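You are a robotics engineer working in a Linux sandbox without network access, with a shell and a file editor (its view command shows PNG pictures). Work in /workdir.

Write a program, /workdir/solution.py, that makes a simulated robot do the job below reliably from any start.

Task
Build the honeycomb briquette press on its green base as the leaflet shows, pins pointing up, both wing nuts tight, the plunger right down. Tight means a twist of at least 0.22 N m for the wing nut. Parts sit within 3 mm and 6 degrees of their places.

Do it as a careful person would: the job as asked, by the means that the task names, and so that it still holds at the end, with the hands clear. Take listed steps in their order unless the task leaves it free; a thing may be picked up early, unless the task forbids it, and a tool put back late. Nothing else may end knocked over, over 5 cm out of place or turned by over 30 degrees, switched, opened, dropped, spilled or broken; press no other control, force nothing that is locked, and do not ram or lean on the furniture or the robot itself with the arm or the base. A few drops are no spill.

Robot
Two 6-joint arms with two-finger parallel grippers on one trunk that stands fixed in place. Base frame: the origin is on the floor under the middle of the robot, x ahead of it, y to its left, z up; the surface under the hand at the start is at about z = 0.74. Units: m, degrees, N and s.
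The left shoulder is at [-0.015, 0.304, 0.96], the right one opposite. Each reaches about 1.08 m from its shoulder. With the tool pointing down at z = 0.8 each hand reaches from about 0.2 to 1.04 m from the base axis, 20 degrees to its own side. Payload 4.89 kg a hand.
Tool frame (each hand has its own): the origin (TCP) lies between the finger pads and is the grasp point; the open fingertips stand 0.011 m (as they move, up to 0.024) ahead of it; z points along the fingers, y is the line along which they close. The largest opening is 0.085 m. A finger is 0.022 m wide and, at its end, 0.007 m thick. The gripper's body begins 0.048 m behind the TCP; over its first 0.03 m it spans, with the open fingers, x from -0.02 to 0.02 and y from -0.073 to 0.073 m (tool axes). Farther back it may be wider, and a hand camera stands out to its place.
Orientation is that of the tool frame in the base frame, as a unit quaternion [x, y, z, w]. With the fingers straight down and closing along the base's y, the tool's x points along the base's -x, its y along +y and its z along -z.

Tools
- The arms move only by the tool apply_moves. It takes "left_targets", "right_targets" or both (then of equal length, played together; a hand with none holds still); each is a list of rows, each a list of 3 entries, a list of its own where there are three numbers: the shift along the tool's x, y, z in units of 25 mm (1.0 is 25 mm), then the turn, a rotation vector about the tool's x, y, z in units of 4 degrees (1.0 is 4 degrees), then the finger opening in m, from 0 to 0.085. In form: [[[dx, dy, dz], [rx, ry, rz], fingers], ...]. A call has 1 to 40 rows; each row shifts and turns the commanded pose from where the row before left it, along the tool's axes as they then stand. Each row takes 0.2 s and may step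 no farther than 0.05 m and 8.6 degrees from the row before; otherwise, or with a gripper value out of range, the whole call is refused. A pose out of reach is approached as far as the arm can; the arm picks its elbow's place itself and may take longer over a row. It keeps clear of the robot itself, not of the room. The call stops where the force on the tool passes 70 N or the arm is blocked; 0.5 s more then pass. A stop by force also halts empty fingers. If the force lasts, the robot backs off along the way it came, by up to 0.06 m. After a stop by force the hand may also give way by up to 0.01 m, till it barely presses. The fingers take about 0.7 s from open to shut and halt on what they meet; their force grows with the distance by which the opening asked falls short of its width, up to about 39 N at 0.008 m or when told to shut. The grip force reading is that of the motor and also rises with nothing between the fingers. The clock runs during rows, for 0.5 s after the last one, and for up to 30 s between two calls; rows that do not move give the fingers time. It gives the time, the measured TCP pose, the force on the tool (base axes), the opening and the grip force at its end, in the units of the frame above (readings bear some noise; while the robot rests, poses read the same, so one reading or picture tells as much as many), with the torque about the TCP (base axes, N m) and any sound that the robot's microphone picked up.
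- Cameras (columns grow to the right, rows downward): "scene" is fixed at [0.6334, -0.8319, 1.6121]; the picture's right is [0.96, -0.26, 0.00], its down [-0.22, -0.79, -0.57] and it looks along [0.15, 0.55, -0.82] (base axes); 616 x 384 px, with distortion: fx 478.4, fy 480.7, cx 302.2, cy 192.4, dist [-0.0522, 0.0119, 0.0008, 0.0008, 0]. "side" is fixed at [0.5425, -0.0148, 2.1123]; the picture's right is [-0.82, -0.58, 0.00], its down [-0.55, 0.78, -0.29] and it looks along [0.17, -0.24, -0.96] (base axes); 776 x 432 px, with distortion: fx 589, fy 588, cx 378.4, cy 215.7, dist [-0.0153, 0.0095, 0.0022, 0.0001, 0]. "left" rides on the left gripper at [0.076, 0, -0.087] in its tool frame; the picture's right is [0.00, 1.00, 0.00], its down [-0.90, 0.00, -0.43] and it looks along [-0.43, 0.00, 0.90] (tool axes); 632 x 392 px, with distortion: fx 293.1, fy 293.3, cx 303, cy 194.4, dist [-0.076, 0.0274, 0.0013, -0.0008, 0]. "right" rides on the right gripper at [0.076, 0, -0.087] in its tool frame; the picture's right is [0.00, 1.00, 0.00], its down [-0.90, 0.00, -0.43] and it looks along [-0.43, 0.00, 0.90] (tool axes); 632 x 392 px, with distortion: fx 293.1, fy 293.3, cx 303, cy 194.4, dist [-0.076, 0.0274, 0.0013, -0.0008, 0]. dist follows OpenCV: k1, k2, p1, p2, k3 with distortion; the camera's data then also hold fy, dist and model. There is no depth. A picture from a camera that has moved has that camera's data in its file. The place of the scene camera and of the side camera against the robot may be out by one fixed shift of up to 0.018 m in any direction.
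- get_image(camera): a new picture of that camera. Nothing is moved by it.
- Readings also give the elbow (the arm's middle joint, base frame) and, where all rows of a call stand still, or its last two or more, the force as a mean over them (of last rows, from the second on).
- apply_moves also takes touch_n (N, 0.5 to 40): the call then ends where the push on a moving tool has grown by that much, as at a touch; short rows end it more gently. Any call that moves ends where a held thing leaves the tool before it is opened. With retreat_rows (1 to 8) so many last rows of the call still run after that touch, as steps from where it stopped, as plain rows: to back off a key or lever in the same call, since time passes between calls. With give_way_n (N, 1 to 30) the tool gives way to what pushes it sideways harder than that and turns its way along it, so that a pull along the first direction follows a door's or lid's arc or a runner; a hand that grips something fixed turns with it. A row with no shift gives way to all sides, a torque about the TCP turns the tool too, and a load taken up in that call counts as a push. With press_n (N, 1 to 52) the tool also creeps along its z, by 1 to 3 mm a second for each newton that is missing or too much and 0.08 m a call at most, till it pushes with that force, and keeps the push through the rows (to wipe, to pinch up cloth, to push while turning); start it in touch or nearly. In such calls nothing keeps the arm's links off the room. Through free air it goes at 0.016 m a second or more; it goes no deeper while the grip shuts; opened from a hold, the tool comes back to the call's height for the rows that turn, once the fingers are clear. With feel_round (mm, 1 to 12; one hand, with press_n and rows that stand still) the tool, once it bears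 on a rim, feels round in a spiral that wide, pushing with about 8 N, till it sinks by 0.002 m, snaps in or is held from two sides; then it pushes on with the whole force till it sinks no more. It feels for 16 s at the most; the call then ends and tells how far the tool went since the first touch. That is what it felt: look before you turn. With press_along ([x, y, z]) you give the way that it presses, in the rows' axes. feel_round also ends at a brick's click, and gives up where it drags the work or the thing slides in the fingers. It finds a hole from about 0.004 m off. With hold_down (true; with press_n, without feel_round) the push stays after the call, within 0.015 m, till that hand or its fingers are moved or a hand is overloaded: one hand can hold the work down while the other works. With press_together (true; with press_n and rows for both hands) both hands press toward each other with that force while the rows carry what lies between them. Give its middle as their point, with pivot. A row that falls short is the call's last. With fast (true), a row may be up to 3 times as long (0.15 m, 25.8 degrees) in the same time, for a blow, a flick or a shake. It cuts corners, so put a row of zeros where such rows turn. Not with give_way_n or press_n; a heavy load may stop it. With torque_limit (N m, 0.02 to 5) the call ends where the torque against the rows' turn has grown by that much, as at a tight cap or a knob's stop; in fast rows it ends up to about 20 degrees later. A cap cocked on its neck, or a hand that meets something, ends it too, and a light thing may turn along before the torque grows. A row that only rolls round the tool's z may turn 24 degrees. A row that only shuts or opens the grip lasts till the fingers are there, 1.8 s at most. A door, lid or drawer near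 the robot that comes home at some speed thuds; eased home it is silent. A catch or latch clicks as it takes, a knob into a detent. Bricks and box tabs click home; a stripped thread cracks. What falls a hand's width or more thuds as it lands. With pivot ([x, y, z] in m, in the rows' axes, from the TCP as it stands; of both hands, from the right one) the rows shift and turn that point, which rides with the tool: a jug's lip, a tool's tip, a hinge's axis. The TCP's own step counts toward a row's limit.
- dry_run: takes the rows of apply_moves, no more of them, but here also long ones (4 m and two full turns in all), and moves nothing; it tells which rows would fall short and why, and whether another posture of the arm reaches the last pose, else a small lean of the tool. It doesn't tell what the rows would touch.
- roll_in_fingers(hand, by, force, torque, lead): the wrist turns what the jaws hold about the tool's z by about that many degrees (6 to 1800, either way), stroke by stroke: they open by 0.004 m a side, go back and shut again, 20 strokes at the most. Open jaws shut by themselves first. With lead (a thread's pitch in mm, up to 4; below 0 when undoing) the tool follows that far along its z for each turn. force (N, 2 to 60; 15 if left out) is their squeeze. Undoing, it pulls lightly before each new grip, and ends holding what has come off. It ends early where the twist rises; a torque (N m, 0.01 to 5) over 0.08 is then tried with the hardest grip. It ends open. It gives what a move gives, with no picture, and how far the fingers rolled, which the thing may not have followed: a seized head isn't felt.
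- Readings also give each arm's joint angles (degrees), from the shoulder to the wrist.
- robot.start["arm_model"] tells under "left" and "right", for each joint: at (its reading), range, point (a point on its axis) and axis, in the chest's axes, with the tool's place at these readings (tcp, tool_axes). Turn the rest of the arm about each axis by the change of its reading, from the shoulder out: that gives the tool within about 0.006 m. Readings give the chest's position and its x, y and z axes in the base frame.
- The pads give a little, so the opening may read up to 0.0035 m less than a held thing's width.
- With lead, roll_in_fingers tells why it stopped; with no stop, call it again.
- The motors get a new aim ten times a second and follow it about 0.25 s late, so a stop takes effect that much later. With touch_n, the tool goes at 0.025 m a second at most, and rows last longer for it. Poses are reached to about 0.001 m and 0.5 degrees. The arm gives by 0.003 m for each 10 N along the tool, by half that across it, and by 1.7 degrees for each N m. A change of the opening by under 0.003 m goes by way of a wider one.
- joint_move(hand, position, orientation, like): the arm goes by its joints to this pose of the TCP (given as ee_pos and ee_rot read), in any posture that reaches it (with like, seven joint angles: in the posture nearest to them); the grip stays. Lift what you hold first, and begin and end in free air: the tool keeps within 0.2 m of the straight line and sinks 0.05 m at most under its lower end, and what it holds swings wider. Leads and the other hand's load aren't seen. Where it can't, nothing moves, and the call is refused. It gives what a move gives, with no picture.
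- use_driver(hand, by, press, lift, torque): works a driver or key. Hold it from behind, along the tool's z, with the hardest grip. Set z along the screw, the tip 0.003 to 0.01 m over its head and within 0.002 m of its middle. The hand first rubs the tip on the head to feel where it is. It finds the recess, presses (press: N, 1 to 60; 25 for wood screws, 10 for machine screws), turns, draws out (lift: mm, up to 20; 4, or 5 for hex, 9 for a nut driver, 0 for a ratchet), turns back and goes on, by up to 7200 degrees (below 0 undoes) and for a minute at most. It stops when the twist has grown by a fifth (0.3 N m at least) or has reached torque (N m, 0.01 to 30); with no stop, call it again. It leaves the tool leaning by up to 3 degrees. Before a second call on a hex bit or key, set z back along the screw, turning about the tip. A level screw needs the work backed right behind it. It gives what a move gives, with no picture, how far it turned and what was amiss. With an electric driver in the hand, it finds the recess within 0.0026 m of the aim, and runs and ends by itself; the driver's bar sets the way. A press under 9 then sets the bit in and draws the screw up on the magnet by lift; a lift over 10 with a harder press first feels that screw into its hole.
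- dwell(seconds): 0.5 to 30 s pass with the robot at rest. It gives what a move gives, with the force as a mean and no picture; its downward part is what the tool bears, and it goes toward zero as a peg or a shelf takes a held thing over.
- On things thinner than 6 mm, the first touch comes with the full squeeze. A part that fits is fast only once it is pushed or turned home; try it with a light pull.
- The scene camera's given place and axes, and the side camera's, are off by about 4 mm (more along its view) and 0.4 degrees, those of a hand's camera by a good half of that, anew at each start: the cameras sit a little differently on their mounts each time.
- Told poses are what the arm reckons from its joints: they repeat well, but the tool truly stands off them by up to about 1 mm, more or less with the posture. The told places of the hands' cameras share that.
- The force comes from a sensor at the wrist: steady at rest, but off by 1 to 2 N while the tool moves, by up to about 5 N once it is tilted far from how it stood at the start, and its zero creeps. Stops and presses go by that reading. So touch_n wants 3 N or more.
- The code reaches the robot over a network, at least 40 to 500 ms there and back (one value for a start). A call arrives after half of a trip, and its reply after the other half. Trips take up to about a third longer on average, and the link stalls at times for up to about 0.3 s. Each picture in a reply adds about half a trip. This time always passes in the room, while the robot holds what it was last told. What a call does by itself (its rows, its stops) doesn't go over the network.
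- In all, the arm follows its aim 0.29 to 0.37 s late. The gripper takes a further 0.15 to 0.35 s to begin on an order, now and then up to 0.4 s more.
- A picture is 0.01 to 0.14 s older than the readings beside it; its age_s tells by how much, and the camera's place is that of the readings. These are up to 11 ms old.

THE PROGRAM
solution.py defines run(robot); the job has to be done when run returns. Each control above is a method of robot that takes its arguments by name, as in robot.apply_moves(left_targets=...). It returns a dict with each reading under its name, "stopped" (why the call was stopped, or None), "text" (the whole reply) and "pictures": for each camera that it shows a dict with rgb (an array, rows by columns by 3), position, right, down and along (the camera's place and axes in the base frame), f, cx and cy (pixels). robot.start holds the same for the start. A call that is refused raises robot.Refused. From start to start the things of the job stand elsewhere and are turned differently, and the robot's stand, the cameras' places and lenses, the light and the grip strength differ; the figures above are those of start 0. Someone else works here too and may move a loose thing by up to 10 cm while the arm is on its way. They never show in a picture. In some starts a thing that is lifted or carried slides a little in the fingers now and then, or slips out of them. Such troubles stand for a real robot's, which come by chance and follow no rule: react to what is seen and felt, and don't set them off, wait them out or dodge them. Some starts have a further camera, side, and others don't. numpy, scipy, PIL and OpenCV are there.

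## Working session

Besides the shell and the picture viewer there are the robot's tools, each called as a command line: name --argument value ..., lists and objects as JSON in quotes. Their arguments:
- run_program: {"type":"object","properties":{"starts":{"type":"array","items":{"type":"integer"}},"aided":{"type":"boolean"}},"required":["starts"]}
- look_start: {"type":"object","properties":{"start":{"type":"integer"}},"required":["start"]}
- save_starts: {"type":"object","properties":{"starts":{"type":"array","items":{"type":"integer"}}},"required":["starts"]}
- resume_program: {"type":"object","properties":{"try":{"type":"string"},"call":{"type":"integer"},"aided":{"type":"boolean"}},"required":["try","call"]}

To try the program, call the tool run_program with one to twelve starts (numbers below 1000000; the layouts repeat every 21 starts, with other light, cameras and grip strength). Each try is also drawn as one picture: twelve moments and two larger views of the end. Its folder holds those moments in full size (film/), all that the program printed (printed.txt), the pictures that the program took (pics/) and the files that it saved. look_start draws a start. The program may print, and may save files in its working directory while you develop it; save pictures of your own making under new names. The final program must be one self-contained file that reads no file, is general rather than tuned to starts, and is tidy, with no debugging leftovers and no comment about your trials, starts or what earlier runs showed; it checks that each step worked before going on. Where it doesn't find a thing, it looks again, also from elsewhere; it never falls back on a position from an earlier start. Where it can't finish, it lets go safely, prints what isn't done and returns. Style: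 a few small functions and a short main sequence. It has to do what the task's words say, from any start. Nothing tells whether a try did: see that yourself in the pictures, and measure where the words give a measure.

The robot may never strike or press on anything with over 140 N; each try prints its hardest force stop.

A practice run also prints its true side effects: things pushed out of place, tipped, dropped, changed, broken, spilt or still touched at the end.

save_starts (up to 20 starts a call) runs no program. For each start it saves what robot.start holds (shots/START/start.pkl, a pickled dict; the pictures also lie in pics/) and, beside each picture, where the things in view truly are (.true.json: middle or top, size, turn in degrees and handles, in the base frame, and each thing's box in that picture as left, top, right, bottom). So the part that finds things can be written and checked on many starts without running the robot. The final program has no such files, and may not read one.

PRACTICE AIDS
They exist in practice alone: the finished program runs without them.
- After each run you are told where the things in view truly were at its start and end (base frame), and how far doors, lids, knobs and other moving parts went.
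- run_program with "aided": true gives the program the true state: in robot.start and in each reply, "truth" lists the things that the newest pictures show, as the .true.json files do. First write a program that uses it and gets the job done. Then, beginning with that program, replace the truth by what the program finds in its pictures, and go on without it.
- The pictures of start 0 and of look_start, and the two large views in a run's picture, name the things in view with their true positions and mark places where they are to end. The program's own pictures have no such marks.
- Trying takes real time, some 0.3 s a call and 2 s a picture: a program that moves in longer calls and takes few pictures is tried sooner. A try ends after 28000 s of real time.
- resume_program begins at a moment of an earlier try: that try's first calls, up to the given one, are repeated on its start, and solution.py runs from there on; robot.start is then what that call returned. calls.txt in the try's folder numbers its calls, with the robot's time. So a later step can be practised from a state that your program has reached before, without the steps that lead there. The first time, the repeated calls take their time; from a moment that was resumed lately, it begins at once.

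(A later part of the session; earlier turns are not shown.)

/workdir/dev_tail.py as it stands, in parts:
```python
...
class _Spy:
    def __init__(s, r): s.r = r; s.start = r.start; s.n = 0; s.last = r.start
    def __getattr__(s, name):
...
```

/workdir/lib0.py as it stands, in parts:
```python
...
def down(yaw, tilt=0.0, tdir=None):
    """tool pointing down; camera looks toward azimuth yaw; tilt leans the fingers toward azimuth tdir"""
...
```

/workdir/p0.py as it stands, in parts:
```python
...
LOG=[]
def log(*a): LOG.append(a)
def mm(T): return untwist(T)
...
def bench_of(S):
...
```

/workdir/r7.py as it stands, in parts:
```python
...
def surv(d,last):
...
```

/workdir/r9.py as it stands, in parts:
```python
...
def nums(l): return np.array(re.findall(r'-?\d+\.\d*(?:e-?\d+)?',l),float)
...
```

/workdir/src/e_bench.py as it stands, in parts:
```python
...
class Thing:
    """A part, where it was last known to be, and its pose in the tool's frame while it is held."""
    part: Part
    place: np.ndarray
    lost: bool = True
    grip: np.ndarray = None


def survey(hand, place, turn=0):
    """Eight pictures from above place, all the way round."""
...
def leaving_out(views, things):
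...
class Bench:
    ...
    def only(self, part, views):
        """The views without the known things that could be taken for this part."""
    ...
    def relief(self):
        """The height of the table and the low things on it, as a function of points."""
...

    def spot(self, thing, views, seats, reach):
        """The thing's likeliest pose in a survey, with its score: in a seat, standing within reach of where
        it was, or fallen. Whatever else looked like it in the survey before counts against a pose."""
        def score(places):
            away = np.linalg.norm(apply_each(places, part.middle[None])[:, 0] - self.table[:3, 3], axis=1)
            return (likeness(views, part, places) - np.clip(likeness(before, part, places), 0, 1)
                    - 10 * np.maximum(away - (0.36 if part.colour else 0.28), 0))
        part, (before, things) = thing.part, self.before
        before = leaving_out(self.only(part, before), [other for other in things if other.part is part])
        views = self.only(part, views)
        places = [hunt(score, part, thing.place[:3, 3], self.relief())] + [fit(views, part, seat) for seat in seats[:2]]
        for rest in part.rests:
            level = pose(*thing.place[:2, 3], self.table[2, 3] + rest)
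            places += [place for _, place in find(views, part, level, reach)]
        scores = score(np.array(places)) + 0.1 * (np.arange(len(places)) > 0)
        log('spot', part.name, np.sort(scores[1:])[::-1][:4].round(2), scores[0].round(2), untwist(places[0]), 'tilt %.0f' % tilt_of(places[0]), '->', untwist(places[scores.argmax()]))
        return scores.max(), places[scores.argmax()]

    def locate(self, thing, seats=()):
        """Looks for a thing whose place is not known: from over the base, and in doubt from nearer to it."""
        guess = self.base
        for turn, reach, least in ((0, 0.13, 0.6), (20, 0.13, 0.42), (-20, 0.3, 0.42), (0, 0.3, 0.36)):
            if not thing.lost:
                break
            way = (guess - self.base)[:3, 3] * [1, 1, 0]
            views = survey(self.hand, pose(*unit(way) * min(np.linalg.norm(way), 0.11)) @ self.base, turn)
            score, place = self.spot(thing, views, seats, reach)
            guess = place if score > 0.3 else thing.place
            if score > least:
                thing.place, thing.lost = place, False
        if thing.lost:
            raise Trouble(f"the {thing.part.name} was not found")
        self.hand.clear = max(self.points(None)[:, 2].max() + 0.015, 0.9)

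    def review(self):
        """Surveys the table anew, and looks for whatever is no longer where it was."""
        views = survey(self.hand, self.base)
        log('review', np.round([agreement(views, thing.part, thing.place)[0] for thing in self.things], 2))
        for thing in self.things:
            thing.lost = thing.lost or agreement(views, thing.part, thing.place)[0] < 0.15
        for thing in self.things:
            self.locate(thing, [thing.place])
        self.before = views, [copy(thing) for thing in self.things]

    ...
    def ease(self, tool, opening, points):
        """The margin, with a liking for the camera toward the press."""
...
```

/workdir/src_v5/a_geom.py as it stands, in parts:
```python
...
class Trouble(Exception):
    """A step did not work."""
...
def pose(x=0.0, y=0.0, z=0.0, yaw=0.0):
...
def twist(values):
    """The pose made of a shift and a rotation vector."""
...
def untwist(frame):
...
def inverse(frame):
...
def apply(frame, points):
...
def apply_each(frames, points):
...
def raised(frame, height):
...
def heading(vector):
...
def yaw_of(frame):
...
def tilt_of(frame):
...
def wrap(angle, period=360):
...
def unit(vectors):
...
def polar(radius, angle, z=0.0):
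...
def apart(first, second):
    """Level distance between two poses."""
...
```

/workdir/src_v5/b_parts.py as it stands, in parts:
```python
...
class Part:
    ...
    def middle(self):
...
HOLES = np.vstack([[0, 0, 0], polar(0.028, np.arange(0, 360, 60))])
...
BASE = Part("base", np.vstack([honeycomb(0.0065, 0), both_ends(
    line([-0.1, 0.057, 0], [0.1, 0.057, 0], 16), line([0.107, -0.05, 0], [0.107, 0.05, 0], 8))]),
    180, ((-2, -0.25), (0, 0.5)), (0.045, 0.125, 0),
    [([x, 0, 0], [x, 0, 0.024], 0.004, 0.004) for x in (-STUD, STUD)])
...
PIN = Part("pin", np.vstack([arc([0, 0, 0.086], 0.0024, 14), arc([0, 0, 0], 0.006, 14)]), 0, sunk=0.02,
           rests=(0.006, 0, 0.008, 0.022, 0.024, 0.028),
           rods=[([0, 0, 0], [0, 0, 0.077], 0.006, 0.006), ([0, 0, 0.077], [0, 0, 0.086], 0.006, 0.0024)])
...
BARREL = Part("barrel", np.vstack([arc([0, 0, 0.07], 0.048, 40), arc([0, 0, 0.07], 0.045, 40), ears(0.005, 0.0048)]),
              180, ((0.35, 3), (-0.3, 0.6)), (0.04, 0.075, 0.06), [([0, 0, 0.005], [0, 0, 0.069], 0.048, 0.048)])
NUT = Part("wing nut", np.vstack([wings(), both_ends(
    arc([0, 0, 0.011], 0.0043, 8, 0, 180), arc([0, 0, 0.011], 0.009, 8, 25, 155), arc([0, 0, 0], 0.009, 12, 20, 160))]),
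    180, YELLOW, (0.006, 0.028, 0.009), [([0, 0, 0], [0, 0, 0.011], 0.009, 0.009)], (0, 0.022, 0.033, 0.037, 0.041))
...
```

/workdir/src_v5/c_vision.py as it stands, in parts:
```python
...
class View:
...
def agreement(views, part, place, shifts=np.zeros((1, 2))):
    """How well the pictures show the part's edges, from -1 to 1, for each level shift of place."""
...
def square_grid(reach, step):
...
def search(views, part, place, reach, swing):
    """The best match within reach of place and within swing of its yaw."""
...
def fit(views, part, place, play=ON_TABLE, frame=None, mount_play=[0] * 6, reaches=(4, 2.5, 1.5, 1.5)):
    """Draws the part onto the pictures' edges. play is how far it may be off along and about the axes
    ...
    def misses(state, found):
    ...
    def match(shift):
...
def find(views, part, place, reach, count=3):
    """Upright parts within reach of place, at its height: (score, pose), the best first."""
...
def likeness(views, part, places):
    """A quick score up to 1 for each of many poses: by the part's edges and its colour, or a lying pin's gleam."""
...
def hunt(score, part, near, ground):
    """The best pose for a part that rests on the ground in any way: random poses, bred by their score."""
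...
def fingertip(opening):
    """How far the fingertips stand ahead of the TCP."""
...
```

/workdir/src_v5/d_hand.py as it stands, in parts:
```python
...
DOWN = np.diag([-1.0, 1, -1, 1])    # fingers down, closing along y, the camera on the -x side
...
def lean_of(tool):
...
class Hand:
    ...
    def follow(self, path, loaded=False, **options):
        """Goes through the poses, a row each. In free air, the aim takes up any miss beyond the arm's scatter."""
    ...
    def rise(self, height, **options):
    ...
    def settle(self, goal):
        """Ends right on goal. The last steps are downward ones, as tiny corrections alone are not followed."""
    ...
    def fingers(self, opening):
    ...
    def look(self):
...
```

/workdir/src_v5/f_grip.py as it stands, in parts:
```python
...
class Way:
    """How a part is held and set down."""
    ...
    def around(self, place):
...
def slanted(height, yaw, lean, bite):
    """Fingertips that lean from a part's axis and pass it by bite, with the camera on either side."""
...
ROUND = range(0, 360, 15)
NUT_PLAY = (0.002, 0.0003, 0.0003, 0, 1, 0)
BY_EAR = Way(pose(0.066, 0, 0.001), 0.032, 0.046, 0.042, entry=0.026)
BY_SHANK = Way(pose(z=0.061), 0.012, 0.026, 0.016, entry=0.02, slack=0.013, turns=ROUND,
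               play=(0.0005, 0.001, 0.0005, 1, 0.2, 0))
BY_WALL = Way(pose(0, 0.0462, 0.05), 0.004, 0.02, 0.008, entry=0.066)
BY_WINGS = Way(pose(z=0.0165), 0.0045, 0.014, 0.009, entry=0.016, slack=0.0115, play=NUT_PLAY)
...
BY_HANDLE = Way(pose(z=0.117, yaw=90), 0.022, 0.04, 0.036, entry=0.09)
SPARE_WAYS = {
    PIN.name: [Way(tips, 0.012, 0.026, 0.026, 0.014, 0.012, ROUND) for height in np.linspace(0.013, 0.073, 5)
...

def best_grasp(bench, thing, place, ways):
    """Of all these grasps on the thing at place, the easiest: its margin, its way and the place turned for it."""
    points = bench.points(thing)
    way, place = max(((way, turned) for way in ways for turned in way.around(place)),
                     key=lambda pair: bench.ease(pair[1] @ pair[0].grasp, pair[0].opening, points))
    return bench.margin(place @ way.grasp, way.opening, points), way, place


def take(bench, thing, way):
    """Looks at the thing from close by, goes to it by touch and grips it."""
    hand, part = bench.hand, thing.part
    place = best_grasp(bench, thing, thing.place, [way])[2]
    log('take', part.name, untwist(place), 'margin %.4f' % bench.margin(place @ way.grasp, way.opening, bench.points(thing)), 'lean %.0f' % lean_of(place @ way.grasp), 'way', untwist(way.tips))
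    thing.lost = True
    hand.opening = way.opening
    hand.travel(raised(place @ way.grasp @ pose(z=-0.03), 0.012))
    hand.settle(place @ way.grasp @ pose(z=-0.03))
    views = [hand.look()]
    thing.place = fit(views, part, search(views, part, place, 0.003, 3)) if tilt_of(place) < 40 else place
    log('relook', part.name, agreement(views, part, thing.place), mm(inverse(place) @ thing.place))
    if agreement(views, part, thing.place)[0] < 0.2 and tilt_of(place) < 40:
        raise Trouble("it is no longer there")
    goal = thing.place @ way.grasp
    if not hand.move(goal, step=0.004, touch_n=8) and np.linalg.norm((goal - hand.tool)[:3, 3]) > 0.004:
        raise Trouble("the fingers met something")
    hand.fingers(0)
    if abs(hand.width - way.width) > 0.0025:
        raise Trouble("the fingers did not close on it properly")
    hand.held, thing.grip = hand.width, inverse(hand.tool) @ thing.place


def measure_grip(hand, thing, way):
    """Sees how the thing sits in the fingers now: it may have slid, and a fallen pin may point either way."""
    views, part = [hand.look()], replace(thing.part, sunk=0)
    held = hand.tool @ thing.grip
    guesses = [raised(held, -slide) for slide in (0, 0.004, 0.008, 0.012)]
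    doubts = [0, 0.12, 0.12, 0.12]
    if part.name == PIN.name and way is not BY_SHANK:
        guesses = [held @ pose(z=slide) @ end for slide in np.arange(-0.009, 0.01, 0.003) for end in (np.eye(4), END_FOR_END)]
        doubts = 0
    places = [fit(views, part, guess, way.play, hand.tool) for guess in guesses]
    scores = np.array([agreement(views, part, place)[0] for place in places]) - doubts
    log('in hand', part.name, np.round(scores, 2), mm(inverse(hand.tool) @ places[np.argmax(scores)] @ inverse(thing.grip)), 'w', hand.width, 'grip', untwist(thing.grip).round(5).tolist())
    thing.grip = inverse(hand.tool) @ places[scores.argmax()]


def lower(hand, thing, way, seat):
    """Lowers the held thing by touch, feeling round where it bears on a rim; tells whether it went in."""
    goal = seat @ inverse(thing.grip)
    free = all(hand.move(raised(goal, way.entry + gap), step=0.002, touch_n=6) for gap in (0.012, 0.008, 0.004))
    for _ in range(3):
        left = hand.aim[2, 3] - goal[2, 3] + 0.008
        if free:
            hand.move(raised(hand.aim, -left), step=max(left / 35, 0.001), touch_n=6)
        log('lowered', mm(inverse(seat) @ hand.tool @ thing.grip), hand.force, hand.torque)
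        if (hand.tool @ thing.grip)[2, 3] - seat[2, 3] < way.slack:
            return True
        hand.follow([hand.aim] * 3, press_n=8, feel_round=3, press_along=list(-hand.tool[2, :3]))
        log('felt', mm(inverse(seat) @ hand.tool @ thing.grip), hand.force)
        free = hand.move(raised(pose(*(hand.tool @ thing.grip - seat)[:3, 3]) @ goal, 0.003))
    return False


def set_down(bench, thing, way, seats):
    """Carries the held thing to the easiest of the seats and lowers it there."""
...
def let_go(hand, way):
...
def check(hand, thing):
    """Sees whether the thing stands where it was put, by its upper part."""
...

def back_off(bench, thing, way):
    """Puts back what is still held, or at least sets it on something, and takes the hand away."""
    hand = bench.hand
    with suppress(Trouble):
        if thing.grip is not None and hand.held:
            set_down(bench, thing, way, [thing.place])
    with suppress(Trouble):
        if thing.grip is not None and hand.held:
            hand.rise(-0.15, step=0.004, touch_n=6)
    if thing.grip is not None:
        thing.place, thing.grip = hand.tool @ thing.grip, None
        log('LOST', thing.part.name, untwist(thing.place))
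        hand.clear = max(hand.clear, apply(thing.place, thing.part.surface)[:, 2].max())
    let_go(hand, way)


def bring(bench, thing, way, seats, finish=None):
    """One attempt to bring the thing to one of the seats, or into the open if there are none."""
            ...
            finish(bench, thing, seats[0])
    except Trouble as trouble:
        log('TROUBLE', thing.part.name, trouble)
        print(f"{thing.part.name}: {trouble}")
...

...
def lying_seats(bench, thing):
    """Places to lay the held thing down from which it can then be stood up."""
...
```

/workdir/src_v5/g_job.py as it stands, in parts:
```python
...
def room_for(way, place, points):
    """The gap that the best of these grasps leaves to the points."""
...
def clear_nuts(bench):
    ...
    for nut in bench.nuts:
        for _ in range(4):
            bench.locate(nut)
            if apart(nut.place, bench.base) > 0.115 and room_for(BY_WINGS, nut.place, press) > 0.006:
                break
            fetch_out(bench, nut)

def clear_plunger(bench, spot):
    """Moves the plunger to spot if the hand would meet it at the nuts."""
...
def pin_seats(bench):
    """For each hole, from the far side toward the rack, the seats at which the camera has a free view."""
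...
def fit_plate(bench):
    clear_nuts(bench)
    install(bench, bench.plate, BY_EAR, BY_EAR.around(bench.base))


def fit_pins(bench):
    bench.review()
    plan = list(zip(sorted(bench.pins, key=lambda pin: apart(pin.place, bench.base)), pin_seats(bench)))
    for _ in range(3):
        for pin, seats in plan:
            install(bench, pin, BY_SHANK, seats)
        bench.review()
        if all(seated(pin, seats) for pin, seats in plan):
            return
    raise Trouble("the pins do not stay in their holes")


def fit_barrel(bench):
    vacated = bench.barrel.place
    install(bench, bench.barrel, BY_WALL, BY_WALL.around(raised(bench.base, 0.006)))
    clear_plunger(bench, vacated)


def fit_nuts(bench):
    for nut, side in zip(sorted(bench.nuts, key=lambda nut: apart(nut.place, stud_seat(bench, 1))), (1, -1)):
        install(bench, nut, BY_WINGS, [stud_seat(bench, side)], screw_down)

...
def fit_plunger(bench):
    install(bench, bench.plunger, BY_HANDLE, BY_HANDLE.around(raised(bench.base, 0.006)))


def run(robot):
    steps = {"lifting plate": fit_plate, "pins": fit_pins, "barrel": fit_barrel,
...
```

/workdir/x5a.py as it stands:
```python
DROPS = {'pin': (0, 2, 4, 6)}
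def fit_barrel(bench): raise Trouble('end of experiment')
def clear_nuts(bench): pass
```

View /workdir/v/a.png

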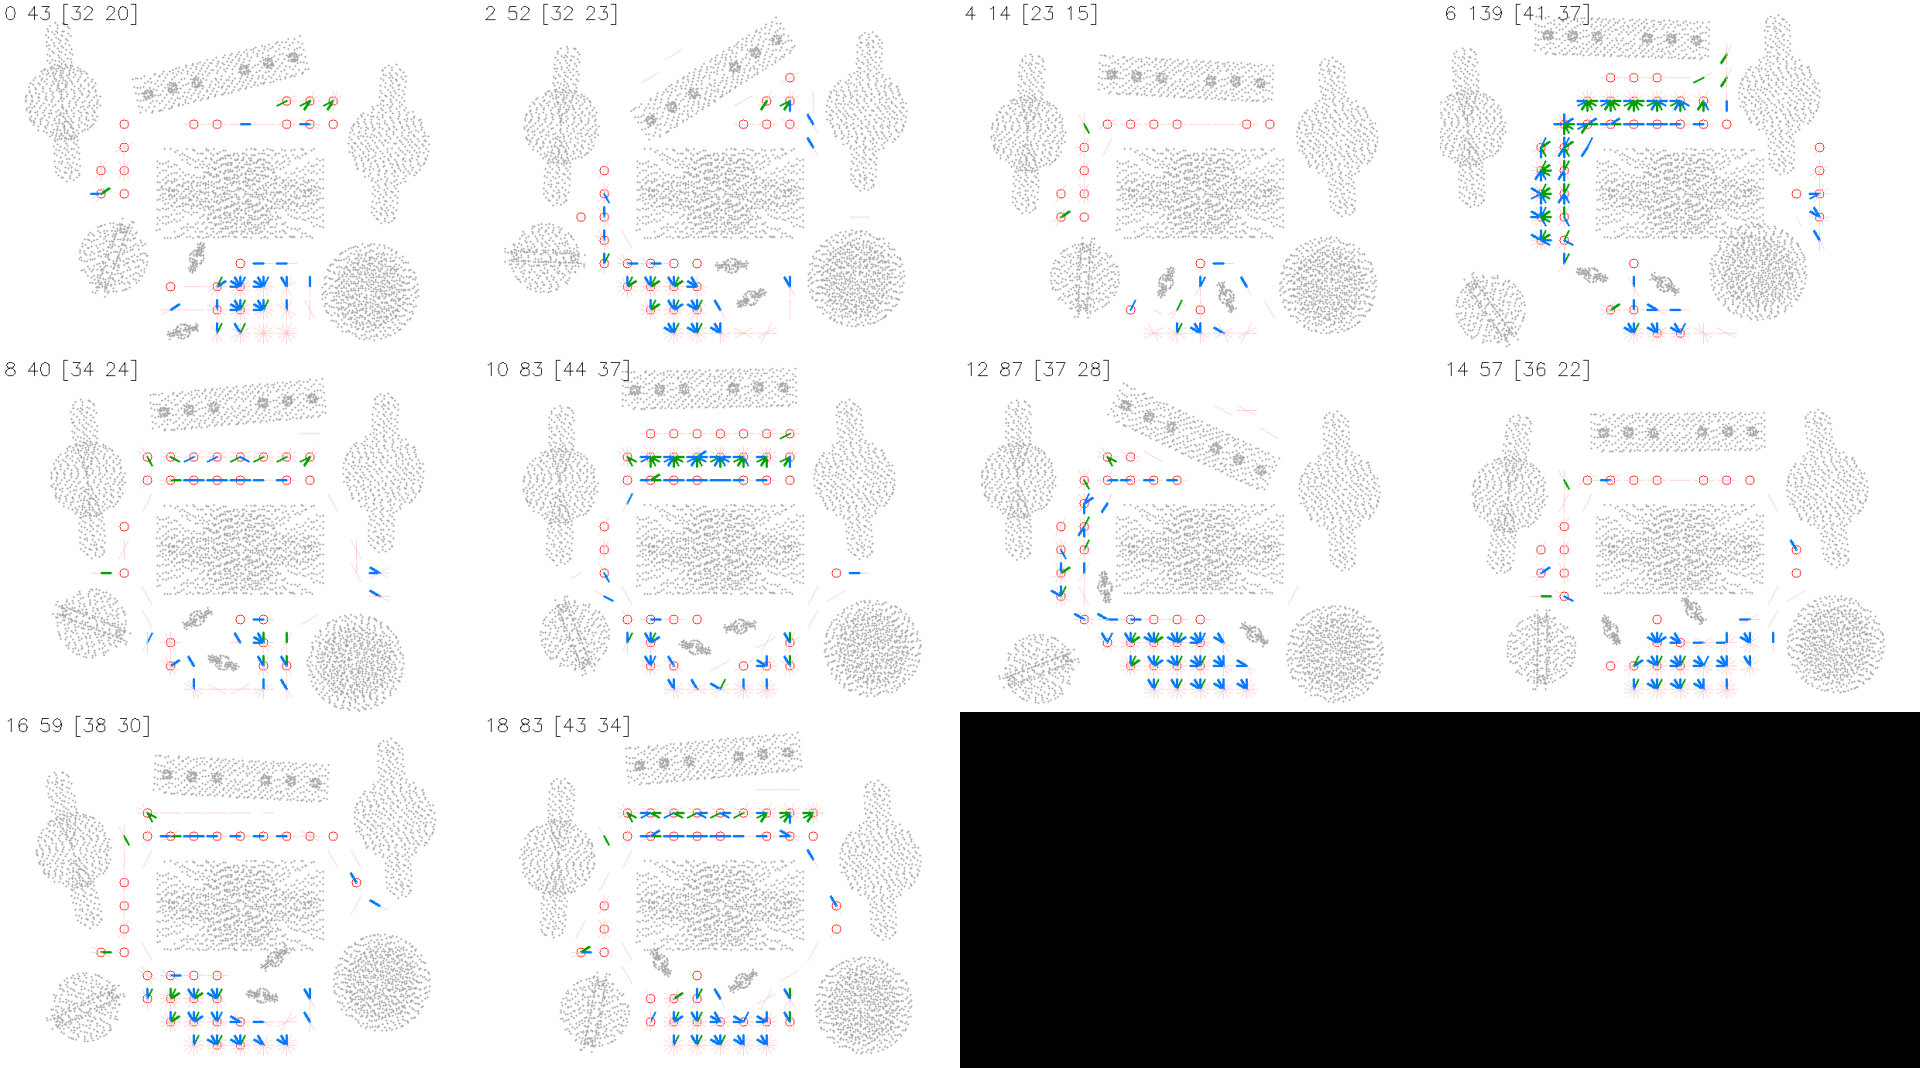

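```bash
cd /workdir && cat > r13.py <<'E'
from r7 import *
for d in ('016_start1','016_start5','015_start8','015_start9','016_start13'):
    T=open(f'runs/{d}/log.txt').read(); base=twist(nums(T.split('\nbase ')[1].split(']')[0])); n=0; last=None
    for l in T.split('\n'):
        m=re.match(r'  #(\d+) picture',l)
        if m: n=int(m.group(1))
        if l.startswith(('spot pin','review')) and n!=last and n<400:
            last=n; V=surv(d,n)
            print(d,n,l[:6],np.round([agreement(V,PIN,base@pose(*h[:2],-0.014),square_grid(0.001,0.001).reshape(-1,2)).max() for h in HOLES],2))
E
OMP_NUM_THREADS=1 python3 r13.py | awk 'c[$1]++<6'; cat > p4.py <<'E'
from p0 import *
for S in range(20):
    b=bench_of(S); press=apply(b.base,np.vstack([BASE.solid,BARREL.solid+[0,0,0.006]]))
    out=[]
    for n in b.nuts:
        out.append('%.3f/%.3f'%(apart(n.place,b.base),room_for(BY_WINGS,n.place,press)))
    b.barrel.place=raised(b.base,0.006)
    for t in b.pins: t.lost=True
    print(S,out,['%.3f'%best_grasp(b,n,n.place,[BY_WINGS])[0] for n in b.nuts])
E
OMP_NUM_THREADS=1 python3 p4.py; grep -h 'in hand pin' runs/016_start5/log.txt runs/017_start3/log.txt | grep -o ' w [0-9.]*' | tr '\n' ' '
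```

```text
016_start1 101 review [0.22 0.19 0.18 0.2  0.21 0.2  0.17]
016_start1 145 spot p [0.18 0.16 0.14 0.14 0.18 0.14 0.44]
016_start1 206 spot p [0.14 0.44 0.14 0.15 0.16 0.5  0.41]
016_start5 71 review [0.19 0.17 0.15 0.15 0.17 0.16 0.14]
016_start5 166 spot p [0.15 0.39 0.14 0.15 0.53 0.48 0.39]
016_start5 233 review [0.43 0.42 0.46 0.51 0.53 0.49 0.39]
016_start13 67 review [0.25 0.09 0.2  0.22 0.22 0.21 0.2 ]
016_start13 83 spot p [0.24 0.2  0.19 0.21 0.23 0.22 0.19]
016_start13 184 spot p [0.47 0.45 0.15 0.15 0.18 0.49 0.44]
016_start13 208 spot p [0.47 0.46 0.15 0.14 0.18 0.5  0.44]
016_start13 232 spot p [0.47 0.45 0.15 0.14 0.07 0.51 0.44]
016_start13 256 spot p [0.47 0.45 0.15 0.14 0.06 0.49 0.44]
0 ['0.193/0.054', '0.100/0.007'] ['0.015', '0.007']
1 ['0.082/0.005', '0.100/-0.001'] ['0.005', '-0.001']
2 ['0.095/-0.018', '0.141/0.025'] ['-0.018', '0.014']
3 ['0.150/0.030', '0.087/-0.019'] ['0.015', '-0.019']
4 ['0.138/0.036', '0.123/0.030'] ['0.015', '0.015']
5 ['0.182/0.054', '0.077/-0.001'] ['-0.002', '-0.001']
6 ['0.119/0.004', '0.155/0.031'] ['0.004', '0.015']
7 ['0.072/-0.020', '0.156/0.033'] ['-0.020', '0.006']
8 ['0.105/0.007', '0.148/0.032'] ['0.007', '0.015']
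9 ['0.132/0.013', '0.076/-0.010'] ['0.012', '-0.010']
10 ['0.103/-0.010', '0.131/0.017'] ['-0.010', '0.015']
11 ['0.089/-0.001', '0.152/0.036'] ['-0.001', '0.015']
12 ['0.130/0.021', '0.132/0.001'] ['0.013', '0.001']
13 ['0.193/0.054', '0.131/0.029'] ['0.003', '0.013']
14 ['0.080/0.001', '0.137/0.017'] ['0.001', '0.011']
15 ['0.104/0.002', '0.136/0.027'] ['0.002', '0.015']
16 ['0.083/-0.020', '0.120/0.005'] ['-0.020', '0.005']
17 ['0.098/-0.015', '0.120/0.007'] ['-0.015', '0.001']
18 ['0.102/-0.010', '0.106/-0.008'] ['-0.010', '-0.008']
19 ['0.097/-0.014', '0.168/0.039'] ['-0.014', '0.003']
 w 0.012  w 0.012  w 0.012  w 0.012  w 0.012  w 0.012  w 0.012  w 0.0121  w 0.0121  w 0.0117  w 0.0121  w 0.0121  w 0.0117  w 0.0117  w 0.0121  w 0.0117  w 0.0121  w 0.0117 
```

```bash
cd /workdir && python3 - <<'E'
p='src/e_bench.py'; s=open(p).read()
s=s.replace('''    """A part, where it was last known to be, and its pose in the tool's frame while it is held."""
    part: Part
    place: np.ndarray
    lost: bool = True
    grip: np.ndarray = None
''','''    """A part and what is known of it."""
    part: Part
    place: np.ndarray                           # where it was last seen or put
    lost: bool = True
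    grip: np.ndarray = None                     # its pose in the tool's frame while it is held
    misses: list = field(default_factory=list)  # poses at which the hand failed to take it

    @property
    def fallen(self):
        return tilt_of(self.place) > 40

    def failures(self, places):
        """How often the hand failed at about each of these poses."""
        middles = apply_each(np.array([*self.misses, *places]), self.part.middle[None])[:, 0]
        count = len(self.misses)
        return (np.linalg.norm(middles[count:, None] - middles[:count], axis=2) < 0.012).sum(1)
''')
a=s.index('    def spot(self'); b=s.index('    def review(self')
s=s[:a]+'''    def spot(self, thing, views, seats, reach):
        """The thing's likeliest pose in a survey, with its score: in a seat, standing within reach of where
        it was, or fallen. Whatever else looked like it in the survey before counts against a pose."""
        def score(places):
            away = np.linalg.norm(apply_each(places, part.middle[None])[:, 0] - self.table[:3, 3], axis=1)
            return (likeness(shown, part, places) - np.clip(likeness(before, part, places), 0, 1)
                    - 10 * np.maximum(away - (0.36 if part.colour else 0.28), 0) - 0.06 * thing.failures(places))
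        part, (before, things) = thing.part, self.before
        shifts = square_grid(0.001, 0.001).reshape(-1, 2)
        for seat in seats * (part is PIN):
            if agreement(views, part, seat, shifts).max() > 0.32:
                return 1.0, seat
        before = leaving_out(self.only(part, before), [other for other in things if other.part is part])
        shown = self.only(part, views)
        fallen = hunt(score, part, thing.place[:3, 3], self.relief())
        places = [fallen if part.period else fallen @ pose(yaw=heading(fallen[2]))]
        places += [fit(shown, part, seat) for seat in seats * (part is not PIN)]
        for rest in part.rests:
            level = pose(*thing.place[:2, 3], self.table[2, 3] + rest)
            places += [place for _, place in find(shown, part, level, reach)]
        scores = score(np.array(places)) + (0.06 if part.colour else 0.2) * (np.arange(len(places)) > 0)
        log('spot', part.name, np.sort(scores[1:])[::-1][:4].round(2), scores[0].round(2), untwist(places[0]), 'tilt %.0f' % tilt_of(places[0]), '->', untwist(places[scores.argmax()]))
        return scores.max(), places[scores.argmax()]

    def locate(self, thing, seats=()):
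        """Looks for a thing whose place is not known: from over the base, and in doubt from nearer to it."""
        if not thing.lost:
            return
        best, centre = (-1, thing.place), self.base
        for turn, reach, least in ((0, 0.13, 0.48), (20, 0.13, 0.48), (-20, 0.3, 0.42), (0, 0.3, 0.33)):
            views = survey(self.hand, centre, turn)
            best = max(best, self.spot(thing, views, list(seats), reach), key=lambda found: found[0])
            if best[0] > least:
                thing.place, thing.lost = best[1], False
                self.hand.clear = max(self.points(None)[:, 2].max() + 0.015, 0.9)
                return
            way = ((best[1] if best[0] > 0.3 else thing.place) - self.base)[:3, 3] * [1, 1, 0]
            centre = pose(*unit(way) * min(np.linalg.norm(way), 0.11)) @ self.base
        raise Trouble(f"the {thing.part.name} was not found")

'''+s[b:]
s=s.replace('''    def review(self):
        """Surveys the table anew, and looks for whatever is no longer where it was."""''','''    def review(self):
        """Surveys the table anew, and looks for whatever is no longer where it was."""''')
open(p,'w').write(s)

p='src/f_grip.py'; s=open(p).read()
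a=s.index('SPARE_WAYS = {'); b=s.index('def best_grasp')
s=s[:a]+'''BY_END = [Way(tips, 0.012, 0.024, 0.018) for height in (-0.003, 0.089) for tips in slanted(height, 0, 90, 0.005)]
SPARE_WAYS = {
    PIN.name: [Way(tips, 0.012, 0.024, 0.015, 0.012, 0.012, ROUND, play=())
               for heights, leans in (((0.05, 0.068), (45, 60)), ((0.008, 0.025, 0.043, 0.06, 0.074), (90,)),
                                      ((0.018, 0.036), (120,)))
               for height in heights for lean in leans for tips in slanted(height, 0, lean, 0.005)]
    + [replace(BY_SHANK, tips=pose(z=0.068), opening=0.02)],
    NUT.name: [BY_WINGS, Way(pose(0.021, 0, 0.016), 0.004, 0.009, 0.012, play=NUT_PLAY),
               Way(pose(0, -0.007, 0.0155, -90), 0.037, 0.045, 0.045)]
    + [Way(tips, 0.0365, 0.05, 0.05, 0.01, 0.008) for yaw in (70, 90, 110) for lean in (45, 60, 90)
       for tips in slanted(0.0105, yaw, lean, 0.0075)]}
END_FOR_END = twist([0, 0, 0.086, 0, 180, 0])


'''+s[b:]
a=s.index('def take('); b=s.index('def lower(')
s=s[:a]+'''def hover(hand, goal, opening):
    """Brings the open fingers to just short of goal."""
    hand.opening = opening
    hand.travel(raised(goal @ pose(z=-0.03), 0.012))
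    hand.settle(goal @ pose(z=-0.03))


def close_on(hand, goal):
    """Goes to goal by touch and shuts the fingers; gives the width of what they hold."""
    if not hand.move(goal, step=0.004, touch_n=8) and np.linalg.norm((goal - hand.tool)[:3, 3]) > 0.004:
        raise Trouble("the fingers met something")
    hand.fingers(0)
    return hand.width


def take(bench, thing, way):
    """Looks at the thing from close by and grips it."""
    hand, part = bench.hand, thing.part
    thing.place, thing.lost = best_grasp(bench, thing, thing.place, [way])[2], True
    log('take', part.name, untwist(thing.place), 'margin %.4f' % bench.margin(thing.place @ way.grasp, way.opening, bench.points(thing)), 'lean %.0f' % lean_of(thing.place @ way.grasp), 'way', untwist(way.tips))
    hover(hand, thing.place @ way.grasp, way.opening)
    if not thing.fallen:
        views = [hand.look()]
        place = fit(views, part, search(views, part, thing.place, 0.003, 3))
        log('relook', part.name, agreement(views, part, place), mm(inverse(thing.place) @ place))
        if agreement(views, part, place)[0] < 0.2:
            raise Trouble("it is no longer there")
        thing.place = place
    if abs(close_on(hand, thing.place @ way.grasp) - way.width) > 0.0025:
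        raise Trouble("the fingers did not close on it properly")
    hand.held, thing.grip = hand.width, inverse(hand.tool) @ thing.place


def measure_grip(hand, thing, way):
    """Sees how the thing sits in the fingers now: it may have slid."""
    views, part = [hand.look()], replace(thing.part, sunk=0)
    places = [fit(views, part, raised(hand.tool @ thing.grip, -slide), way.play, hand.tool)
              for slide in (0, 0.004, 0.008, 0.012)]
    scores = np.array([agreement(views, part, place)[0] for place in places]) - [0, 0.12, 0.12, 0.12]
    log('in hand', part.name, np.round(scores, 2), mm(inverse(hand.tool) @ places[np.argmax(scores)] @ inverse(thing.grip)), 'w', hand.width, 'grip', untwist(thing.grip).round(5).tolist())
    thing.grip = inverse(hand.tool) @ places[scores.argmax()]


'''+s[b:]
s=s.replace('''        measure_grip(hand, thing, way)
        if lean_of(seat @ inverse(thing.grip)) > 60:
            return set_down(bench, thing, way, lying_seats(bench, thing))
''','''        if way.play:
            measure_grip(hand, thing, way)
''')
a=s.index('def back_off(')
s=s[:a]+'''def back_off(bench, thing, way, trouble):
    """Puts back what is still held, or at least sets it on something, and takes the hand away."""
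    log('TROUBLE', thing.part.name, trouble)
    print(f"{thing.part.name}: {trouble}")
    hand = bench.hand
    with suppress(Trouble):
        if thing.grip is not None and hand.held:
            set_down(bench, thing, way, [thing.place])
    with suppress(Trouble):
        if thing.grip is not None and hand.held:
            hand.rise(-0.15, step=0.004, touch_n=6)
    if thing.grip is None:
        thing.misses.append(thing.place)
    else:
        thing.place, thing.grip = hand.tool @ thing.grip, None
        log('LOST', thing.part.name, untwist(thing.place))
        hand.clear = max(hand.clear, apply(thing.place, thing.part.surface)[:, 2].max())
    thing.lost = True
    let_go(hand, way)


def bring(bench, thing, way, seats, finish=None):
    """One attempt to bring the thing to one of the seats."""
    try:
        take(bench, thing, way)
        if not finish or apart(thing.place, seats[0]) > 0.004:
            set_down(bench, thing, way, seats)
        thing.grip = None
        if finish:
            finish(bench, thing, seats[0])
    except Trouble as trouble:
        back_off(bench, thing, way, trouble)
        return False
    let_go(bench.hand, way)
    check(bench.hand, thing)
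    return not thing.lost


# ---------------------------------------------------------------- what has fallen or is hemmed in

def standing_ways(thing):
    return [way for way in SPARE_WAYS[thing.part.name] if lean_of(way.grasp) < 62]


def free_seat(bench, thing, way, stance, next_grasps):
    """The nearest place on the table where the thing can be set down in this stance, and then be gripped
    again by one of each of the lists of next_grasps, even once the press is built."""
    def room_at(seat):
        least = min(0.006, gaps.query(apply(seat, body)[:, :2])[0].min() - 0.008)
        for ways in [[replace(way, turns=(0,))]] + next_grasps:
            if least > best[0]:
                least = min(least, max(bench.margin(place @ way.grasp, way.opening, points)
                                       for way in ways for place in way.around(seat)))
        return least
    body, best = thing.part.surface, (-1, None)
    points = np.vstack([bench.points(thing), apply(raised(bench.base, 0.006), BARREL.solid)])
    gaps = cKDTree(points[:, :2])
    stance = pose(*-apply(stance, body)[:, :2].mean(0), -apply(stance, body)[:, 2].min()) @ stance
    spots = [bench.table @ pose(*spot) for spot in square_grid(0.16, 0.02).reshape(-1, 2) if np.hypot(*spot) < 0.165]
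    for spot, yaw in product(sorted(spots, key=lambda spot: apart(spot, thing.place)), ROUND[::2]):
        seat = spot @ pose(yaw=yaw) @ stance
        best = max(best, (room_at(seat), seat), key=lambda found: found[0])
        if best[0] >= 0.006:
            break
    log('free seat', best[0], untwist(best[1]))
    return best[1]


def pinch_end(bench, pin, way, place):
    """Pinches a lying pin nearer and nearer to one end, to learn where that is and whether it is the tip."""
    hand, outward = bench.hand, np.sign(way.tips[2, 3])
    widths, insets = [], np.arange(0.009, -0.02, -0.003)
    hover(hand, place @ pose(z=-outward * insets[0]) @ way.grasp, way.opening)
    for inset in insets:
        widths.append(close_on(hand, place @ pose(z=-outward * inset) @ way.grasp))
        hand.fingers(way.release)
        if widths[-1] < 0.003:
            break
    log('pinch', outward, np.round(widths, 4), untwist(place))
    if abs(widths[0] - way.width) > 0.0025 or widths[-1] > 0.003:
        raise Trouble("the fingers did not find its end")
    place = place @ pose(z=-outward * (inset + 0.0095))
    tapered = sum(0.003 < width < 0.011 for width in widths) > 1
    pin.place = place if tapered == (outward > 0) else place @ END_FOR_END
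    let_go(hand, way)


def tip_is_known(bench, thing):
    """Finds out which way a fallen pin points, if it lies flat and there is room for that."""
    if thing.part is not PIN or not thing.fallen:
        return True
    margin, way, place = best_grasp(bench, thing, thing.place, BY_END)
    if margin < 0 or abs(tilt_of(place) - 90) > 5:
        return False
    try:
        pinch_end(bench, thing, way, place)
    except Trouble as trouble:
        back_off(bench, thing, way, trouble)
    return True


def shove(bench, thing):
    """Pushes a thing that no grasp fits toward the open with shut fingers."""
    hand, points, body = bench.hand, bench.points(thing), apply(thing.place, thing.part.surface)
    foot = body[:, 2].min()
    gaps = cKDTree(points[points[:, 2] > foot + 0.004, :2])
    options = []
    for bearing in heading(thing.place[:3, 2]) + np.array(ROUND):
        frame = pose(*body[:, :2].mean(0), foot + 0.002 + fingertip(0), bearing)
        rear = apply(inverse(frame), body)[:, 0].min()
        ahead = [gaps.query((body + step * frame[:3, 0])[:, :2])[0] for step in (0.015, 0.03, 0.05)]
        for side, yaw in product((-0.007, 0, 0.007), (-90, 90)):
            path = [frame @ pose(rear + step, side, 0, yaw) @ DOWN for step in (-0.02, 0, 0.02, 0.042)]
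            margin = min([bench.margin(tool, 0, points) for tool in path] + [np.min(ahead)])
            options.append((10 * min(margin, 0.001) + ahead[-1].clip(0, 0.02).mean() - abs(side) / 10, margin, path))
    _, margin, path = max(options, key=lambda option: option[0])
    log('shove', thing.part.name, margin, untwist(path[0]), untwist(path[-1]))
    thing.lost, hand.opening = True, 0
    hand.travel(raised(path[0], 0.03))
    if hand.move(path[0], step=0.004, touch_n=6):
        hand.move(path[-1], step=0.004, touch_n=6)
    hand.go(raised(hand.aim, 0.05))


def fetch_out(bench, thing, usual):
    """One step toward having the thing stand where the usual grasp fits: it is stood up there, or else
    laid down where it can be stood up, or else pushed."""
    if thing.failures([thing.place])[0] > 1:
        return shove(bench, thing)
    known = tip_is_known(bench, thing)
    if thing.lost:
        return
    margin, way, _ = best_grasp(bench, thing, thing.place, standing_ways(thing))
    if known and margin > -0.001:
        return bring(bench, thing, way, [free_seat(bench, thing, way, np.eye(4), [[usual]])])
    margin, way, place = best_grasp(bench, thing, thing.place, SPARE_WAYS[thing.part.name])
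    if margin < -0.002 or not thing.fallen:
        return shove(bench, thing)
    flat = twist([0, 0, 0, *unit(np.cross([0, 0, 1], place[:3, 2])) * (90 - tilt_of(place))]) @ place
    next_grasps = [[replace(way, turns=(0, 180)) for way in standing_ways(thing)]] + [BY_END] * (thing.part is PIN)
    stance = flat @ pose(yaw=wrap(heading(flat[2]), 180) * (thing.part is PIN))
    bring(bench, thing, way, [free_seat(bench, thing, way, stance, next_grasps)])


# ---------------------------------------------------------------- fitting a part

def seated(thing, seats):
    offs = [inverse(seat) @ thing.place for seat in seats]
    return any(np.linalg.norm(off[:3, 3]) < 0.003 and tilt_of(off) < 6
               and (not thing.part.period or abs(wrap(yaw_of(off), thing.part.period)) < 6) for off in offs)


def install(bench, thing, way, seats, finish=None, others=()):
    """Brings the thing to one of the seats, starting over where that goes wrong. It may stay in one of the others."""
    for _ in range(30):
        bench.locate(thing, [seats[0], *others])
        if seated(thing, [*seats, *others]) and not finish:
            return
        there = apart(thing.place, seats[0]) < 0.004
        awkward = thing.fallen or not there and best_grasp(bench, thing, thing.place, [way])[0] < -0.002
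        if awkward and thing.part.name in SPARE_WAYS:
            fetch_out(bench, thing, way)
        elif thing.fallen:
            raise Trouble(f"the {thing.part.name} has fallen over")
        elif bring(bench, thing, way, seats, finish):
            return
    raise Trouble(f"the {thing.part.name} could not be set in place")


def press_down(bench, thing, spot):
    """Presses on a spot of a part with shut fingers, stirring if it hangs; tells whether it is right down."""
    hand, points = bench.hand, bench.points(thing)
    goal = max((spot @ pose(z=fingertip(0), yaw=yaw) @ DOWN for yaw in (-90, 90)),
               key=lambda tool: bench.ease(tool, 0, points))
    hand.opening = 0
    hand.travel(raised(goal, 0.014))
    hand.move(raised(goal, -0.004), step=0.001, touch_n=5)
    for radius in (0.001, 0.002, 0.003, 0):
        height = (hand.tool - goal)[2, 3]
        log('press', thing.part.name, '%.1f' % (1e3 * height), hand.force)
        if height < 0.0012 or not radius:
            break
        hand.follow([hand.aim @ pose(*polar(radius, angle)) for angle in range(0, 720, 45)] + [hand.aim], press_n=8)
    hand.go(raised(goal, 0.03))
    return abs(height) < 0.0018


def install_flush(bench, thing, way, height, spot):
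    """Sets a part on the base at this height and makes sure by touch that it is down at both ends."""
    seats = way.around(raised(bench.base, height))
    for _ in range(4):
        install(bench, thing, way, seats)
        if all([press_down(bench, thing, seat @ spot) for seat in seats]):
            return
        bring(bench, thing, way, seats)
    raise Trouble(f"the {thing.part.name} does not go right down")
'''
open(p,'w').write(s)

p='src/g_job.py'; s=open(p).read()
s=s.replace('''        for _ in range(4):
            bench.locate(nut)
            if apart(nut.place, bench.base) > 0.115 and room_for(BY_WINGS, nut.place, press) > 0.006:
                break
            fetch_out(bench, nut)''','''        for _ in range(6):
            bench.locate(nut)
            if not nut.fallen and room_for(BY_WINGS, nut.place, press) > 0.004:
                break
            fetch_out(bench, nut, BY_WINGS)''')
s=s.replace('''    install(bench, bench.plate, BY_EAR, BY_EAR.around(bench.base))''','''    install_flush(bench, bench.plate, BY_EAR, 0, pose(0.064, 0, 0.006))''')
a=s.index('def fit_pins('); b=s.index('def fit_nuts(')
s=s[:a]+'''def fit_pins(bench):
    bench.review()
    holes = pin_seats(bench)
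    for _ in range(3):
        for pin in sorted(bench.pins, key=lambda pin: apart(pin.place, bench.base)):
            empty = [seats for seats in holes if not any(seated(other, seats) for other in bench.pins)]
            if not any(seated(pin, seats) for seats in holes):
                install(bench, pin, BY_SHANK, empty[0], others=[seats[0] for seats in empty[1:]])
        bench.review()
        if all(any(seated(pin, seats) for pin in bench.pins) for seats in holes):
            return
    raise Trouble("the pins do not stay in their holes")


def fit_barrel(bench):
    vacated = bench.barrel.place
    install_flush(bench, bench.barrel, BY_WALL, 0.006, pose(0.0465, 0, 0.07))
    clear_plunger(bench, vacated)


'''+s[b:]
s=s.replace('''    install(bench, bench.plunger, BY_HANDLE, BY_HANDLE.around(raised(bench.base, 0.006)))


def run''','''    install_flush(bench, bench.plunger, BY_HANDLE, 0.006, pose(0, 0.02, 0.143))


def run''')
s=s.replace("    except Trouble as trouble:\n        log('GIVE UP'","    except (Trouble, robot.Refused) as trouble:\n        log('GIVE UP'")
open(p,'w').write(s)
E
sed -i 's/    def __init__(s, r): s.r = r;/    def __init__(s, r): s.Refused = r.Refused; s.r = r;/' dev_tail.py
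cat > p5.py <<'E'
from p0 import *
import p0
class H:
    def travel(s,g): pass
    def move(s,*a,**k): return True
    def go(s,*a): pass
    aim=np.eye(4)
def fake_bring(b,th,way,seats,finish=None):
    m=best_grasp(b,th,th.place,[way])[0]; th.place=seats[0]; out.append('%s(%.0f,seat %.0f)'%('lay' if th.fallen else 'stand',m*1e3,[l for l in LOG if l[0]=='free seat'][-1][1]*1e3))
def fake_pinch(b,pin,way,place):
    out.append('pinch')
    if not getattr(pin,'done',0) and rng.random()<0.5: pin.place=place@END_FOR_END
    pin.done=1
def fake_shove(b,th):
    _shove(b,th); l=LOG[-1]; th.lost=False; th.place=pose(*unit((l[4]-l[3])[:3])*0.045)@th.place; out.append('shove(%.0f)'%(l[2]*1e3))
_shove=p0.shove; p0.bring=fake_bring; p0.pinch_end=fake_pinch; p0.shove=fake_shove
rng=np.random.default_rng(int(sys.argv[1]))
for S in range(int(sys.argv[1]),20,2):
    b=bench_of(S); b.hand=H(); k=rng.integers(0,7); holes=pin_seats(b); order=sorted(b.pins,key=lambda p:apart(p.place,b.base))
    for p,h in zip(order[:k],holes): p.place=h[0]
    th=order[k]; tree=cKDTree(b.points(th)[:,:2])
    while 1:
        pl=b.table@pose(rng.uniform(-.15,.15),rng.uniform(.06,.16),0.006,rng.uniform(0,360))@twist([0,0,0,0,90,0])@pose(z=-0.043)
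        if tree.query(apply(pl,PIN.surface)[:,:2])[0].min()>0.002: break
    th.place=pl@pose(yaw=heading(pl[2])); out=[]; t=time.time()
    for _ in range(7):
        if not th.fallen: break
        fetch_out(b,th,BY_SHANK)
    print(S,k,apply(inverse(b.base)@pl,PIN.middle)[:2],' '.join(out),'%.0fs'%(time.time()-t),flush=True)
E
export OMP_NUM_THREADS=1; (python3 p5.py 0 > o1.txt 2>&1 &  python3 p5.py 1 > o2.txt 2>&1; wait); cat o1.txt o2.txt
```

```text
0 5 [0.07  0.114] pinch lay(15,seat 6) pinch stand(9,seat 6) 9s
2 4 [0.087 0.083] pinch lay(15,seat 6) pinch stand(11,seat 6) 6s
4 4 [0.018 0.089] lay(4,seat 1) pinch stand(1,seat 3) 11s
6 2 [0.016 0.119] pinch stand(1,seat 4) 5s
8 5 [0.123 0.064] pinch stand(-0,seat 6) 1s
10 2 [-0.127  0.126] lay(-1,seat 6) pinch stand(7,seat 3) 5s
12 4 [-0.036  0.103] lay(-1,seat 6) pinch stand(6,seat 2) 8s
14 6 [-0.099  0.099] lay(6,seat 6) pinch stand(7,seat 6) 7s
16 4 [-0.092  0.112] pinch stand(2,seat 2) 3s
18 4 [-0.092  0.117] pinch stand(6,seat 6) 2s
1 3 [-0.056  0.102] lay(15,seat 5) pinch lay(15,seat 3) pinch stand(6,seat 6) 18s
3 3 [-0.059  0.106] lay(7,seat 3) pinch lay(12,seat 6) pinch stand(6,seat 4) 15s
5 6 [-0.004  0.158] pinch stand(0,seat 6) 4s
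7 1 [-0.008  0.087] pinch stand(3,seat -1) 3s
9 1 [0.014 0.08 ] shove(0) shove(0) lay(-2,seat 5) pinch lay(15,seat 6) pinch stand(8,seat 3) 26s
11 5 [-0.037  0.101] lay(14,seat 6) pinch stand(7,seat 6) 4s
13 1 [-0.055  0.118] shove(5) shove(4) shove(10) lay(2,seat 6) pinch stand(6,seat 3) 17s
15 4 [-0.127  0.11 ] pinch lay(-0,seat 6) pinch stand(6,seat -2) 8s
17 6 [0.008 0.075] pinch lay(-2,seat 6) pinch stand(7,seat 6) 4s
19 3 [0.142 0.122] pinch stand(2,seat 6) 3s
```

```bash
cd /workdir && python3 - <<'E'
p='src/f_grip.py'; s=open(p).read()
a=s.index('    PIN.name: [Way('); b=s.index('    + [replace(BY_SHANK')
s=s[:a]+'''    PIN.name: [Way(tips, 0.012, 0.024, 0.015, 0.012, 0.012, ROUND, play=())
               for lean, heights in ((45, (0.052, 0.068)), (60, (0.068,)), (90, np.linspace(0.008, 0.074, 5)), (120, (0.018,)))
               for height in heights for tips in slanted(height, 0, lean, 0.005)]
'''+s[b:]
open(p,'w').write(s)
E
sed -i "s/DROPS = .*/DROPS = {'pin': (1, 4)}/" x5.py; ./mk.sh x5.py x5a.py
```

```text
(no output)
```

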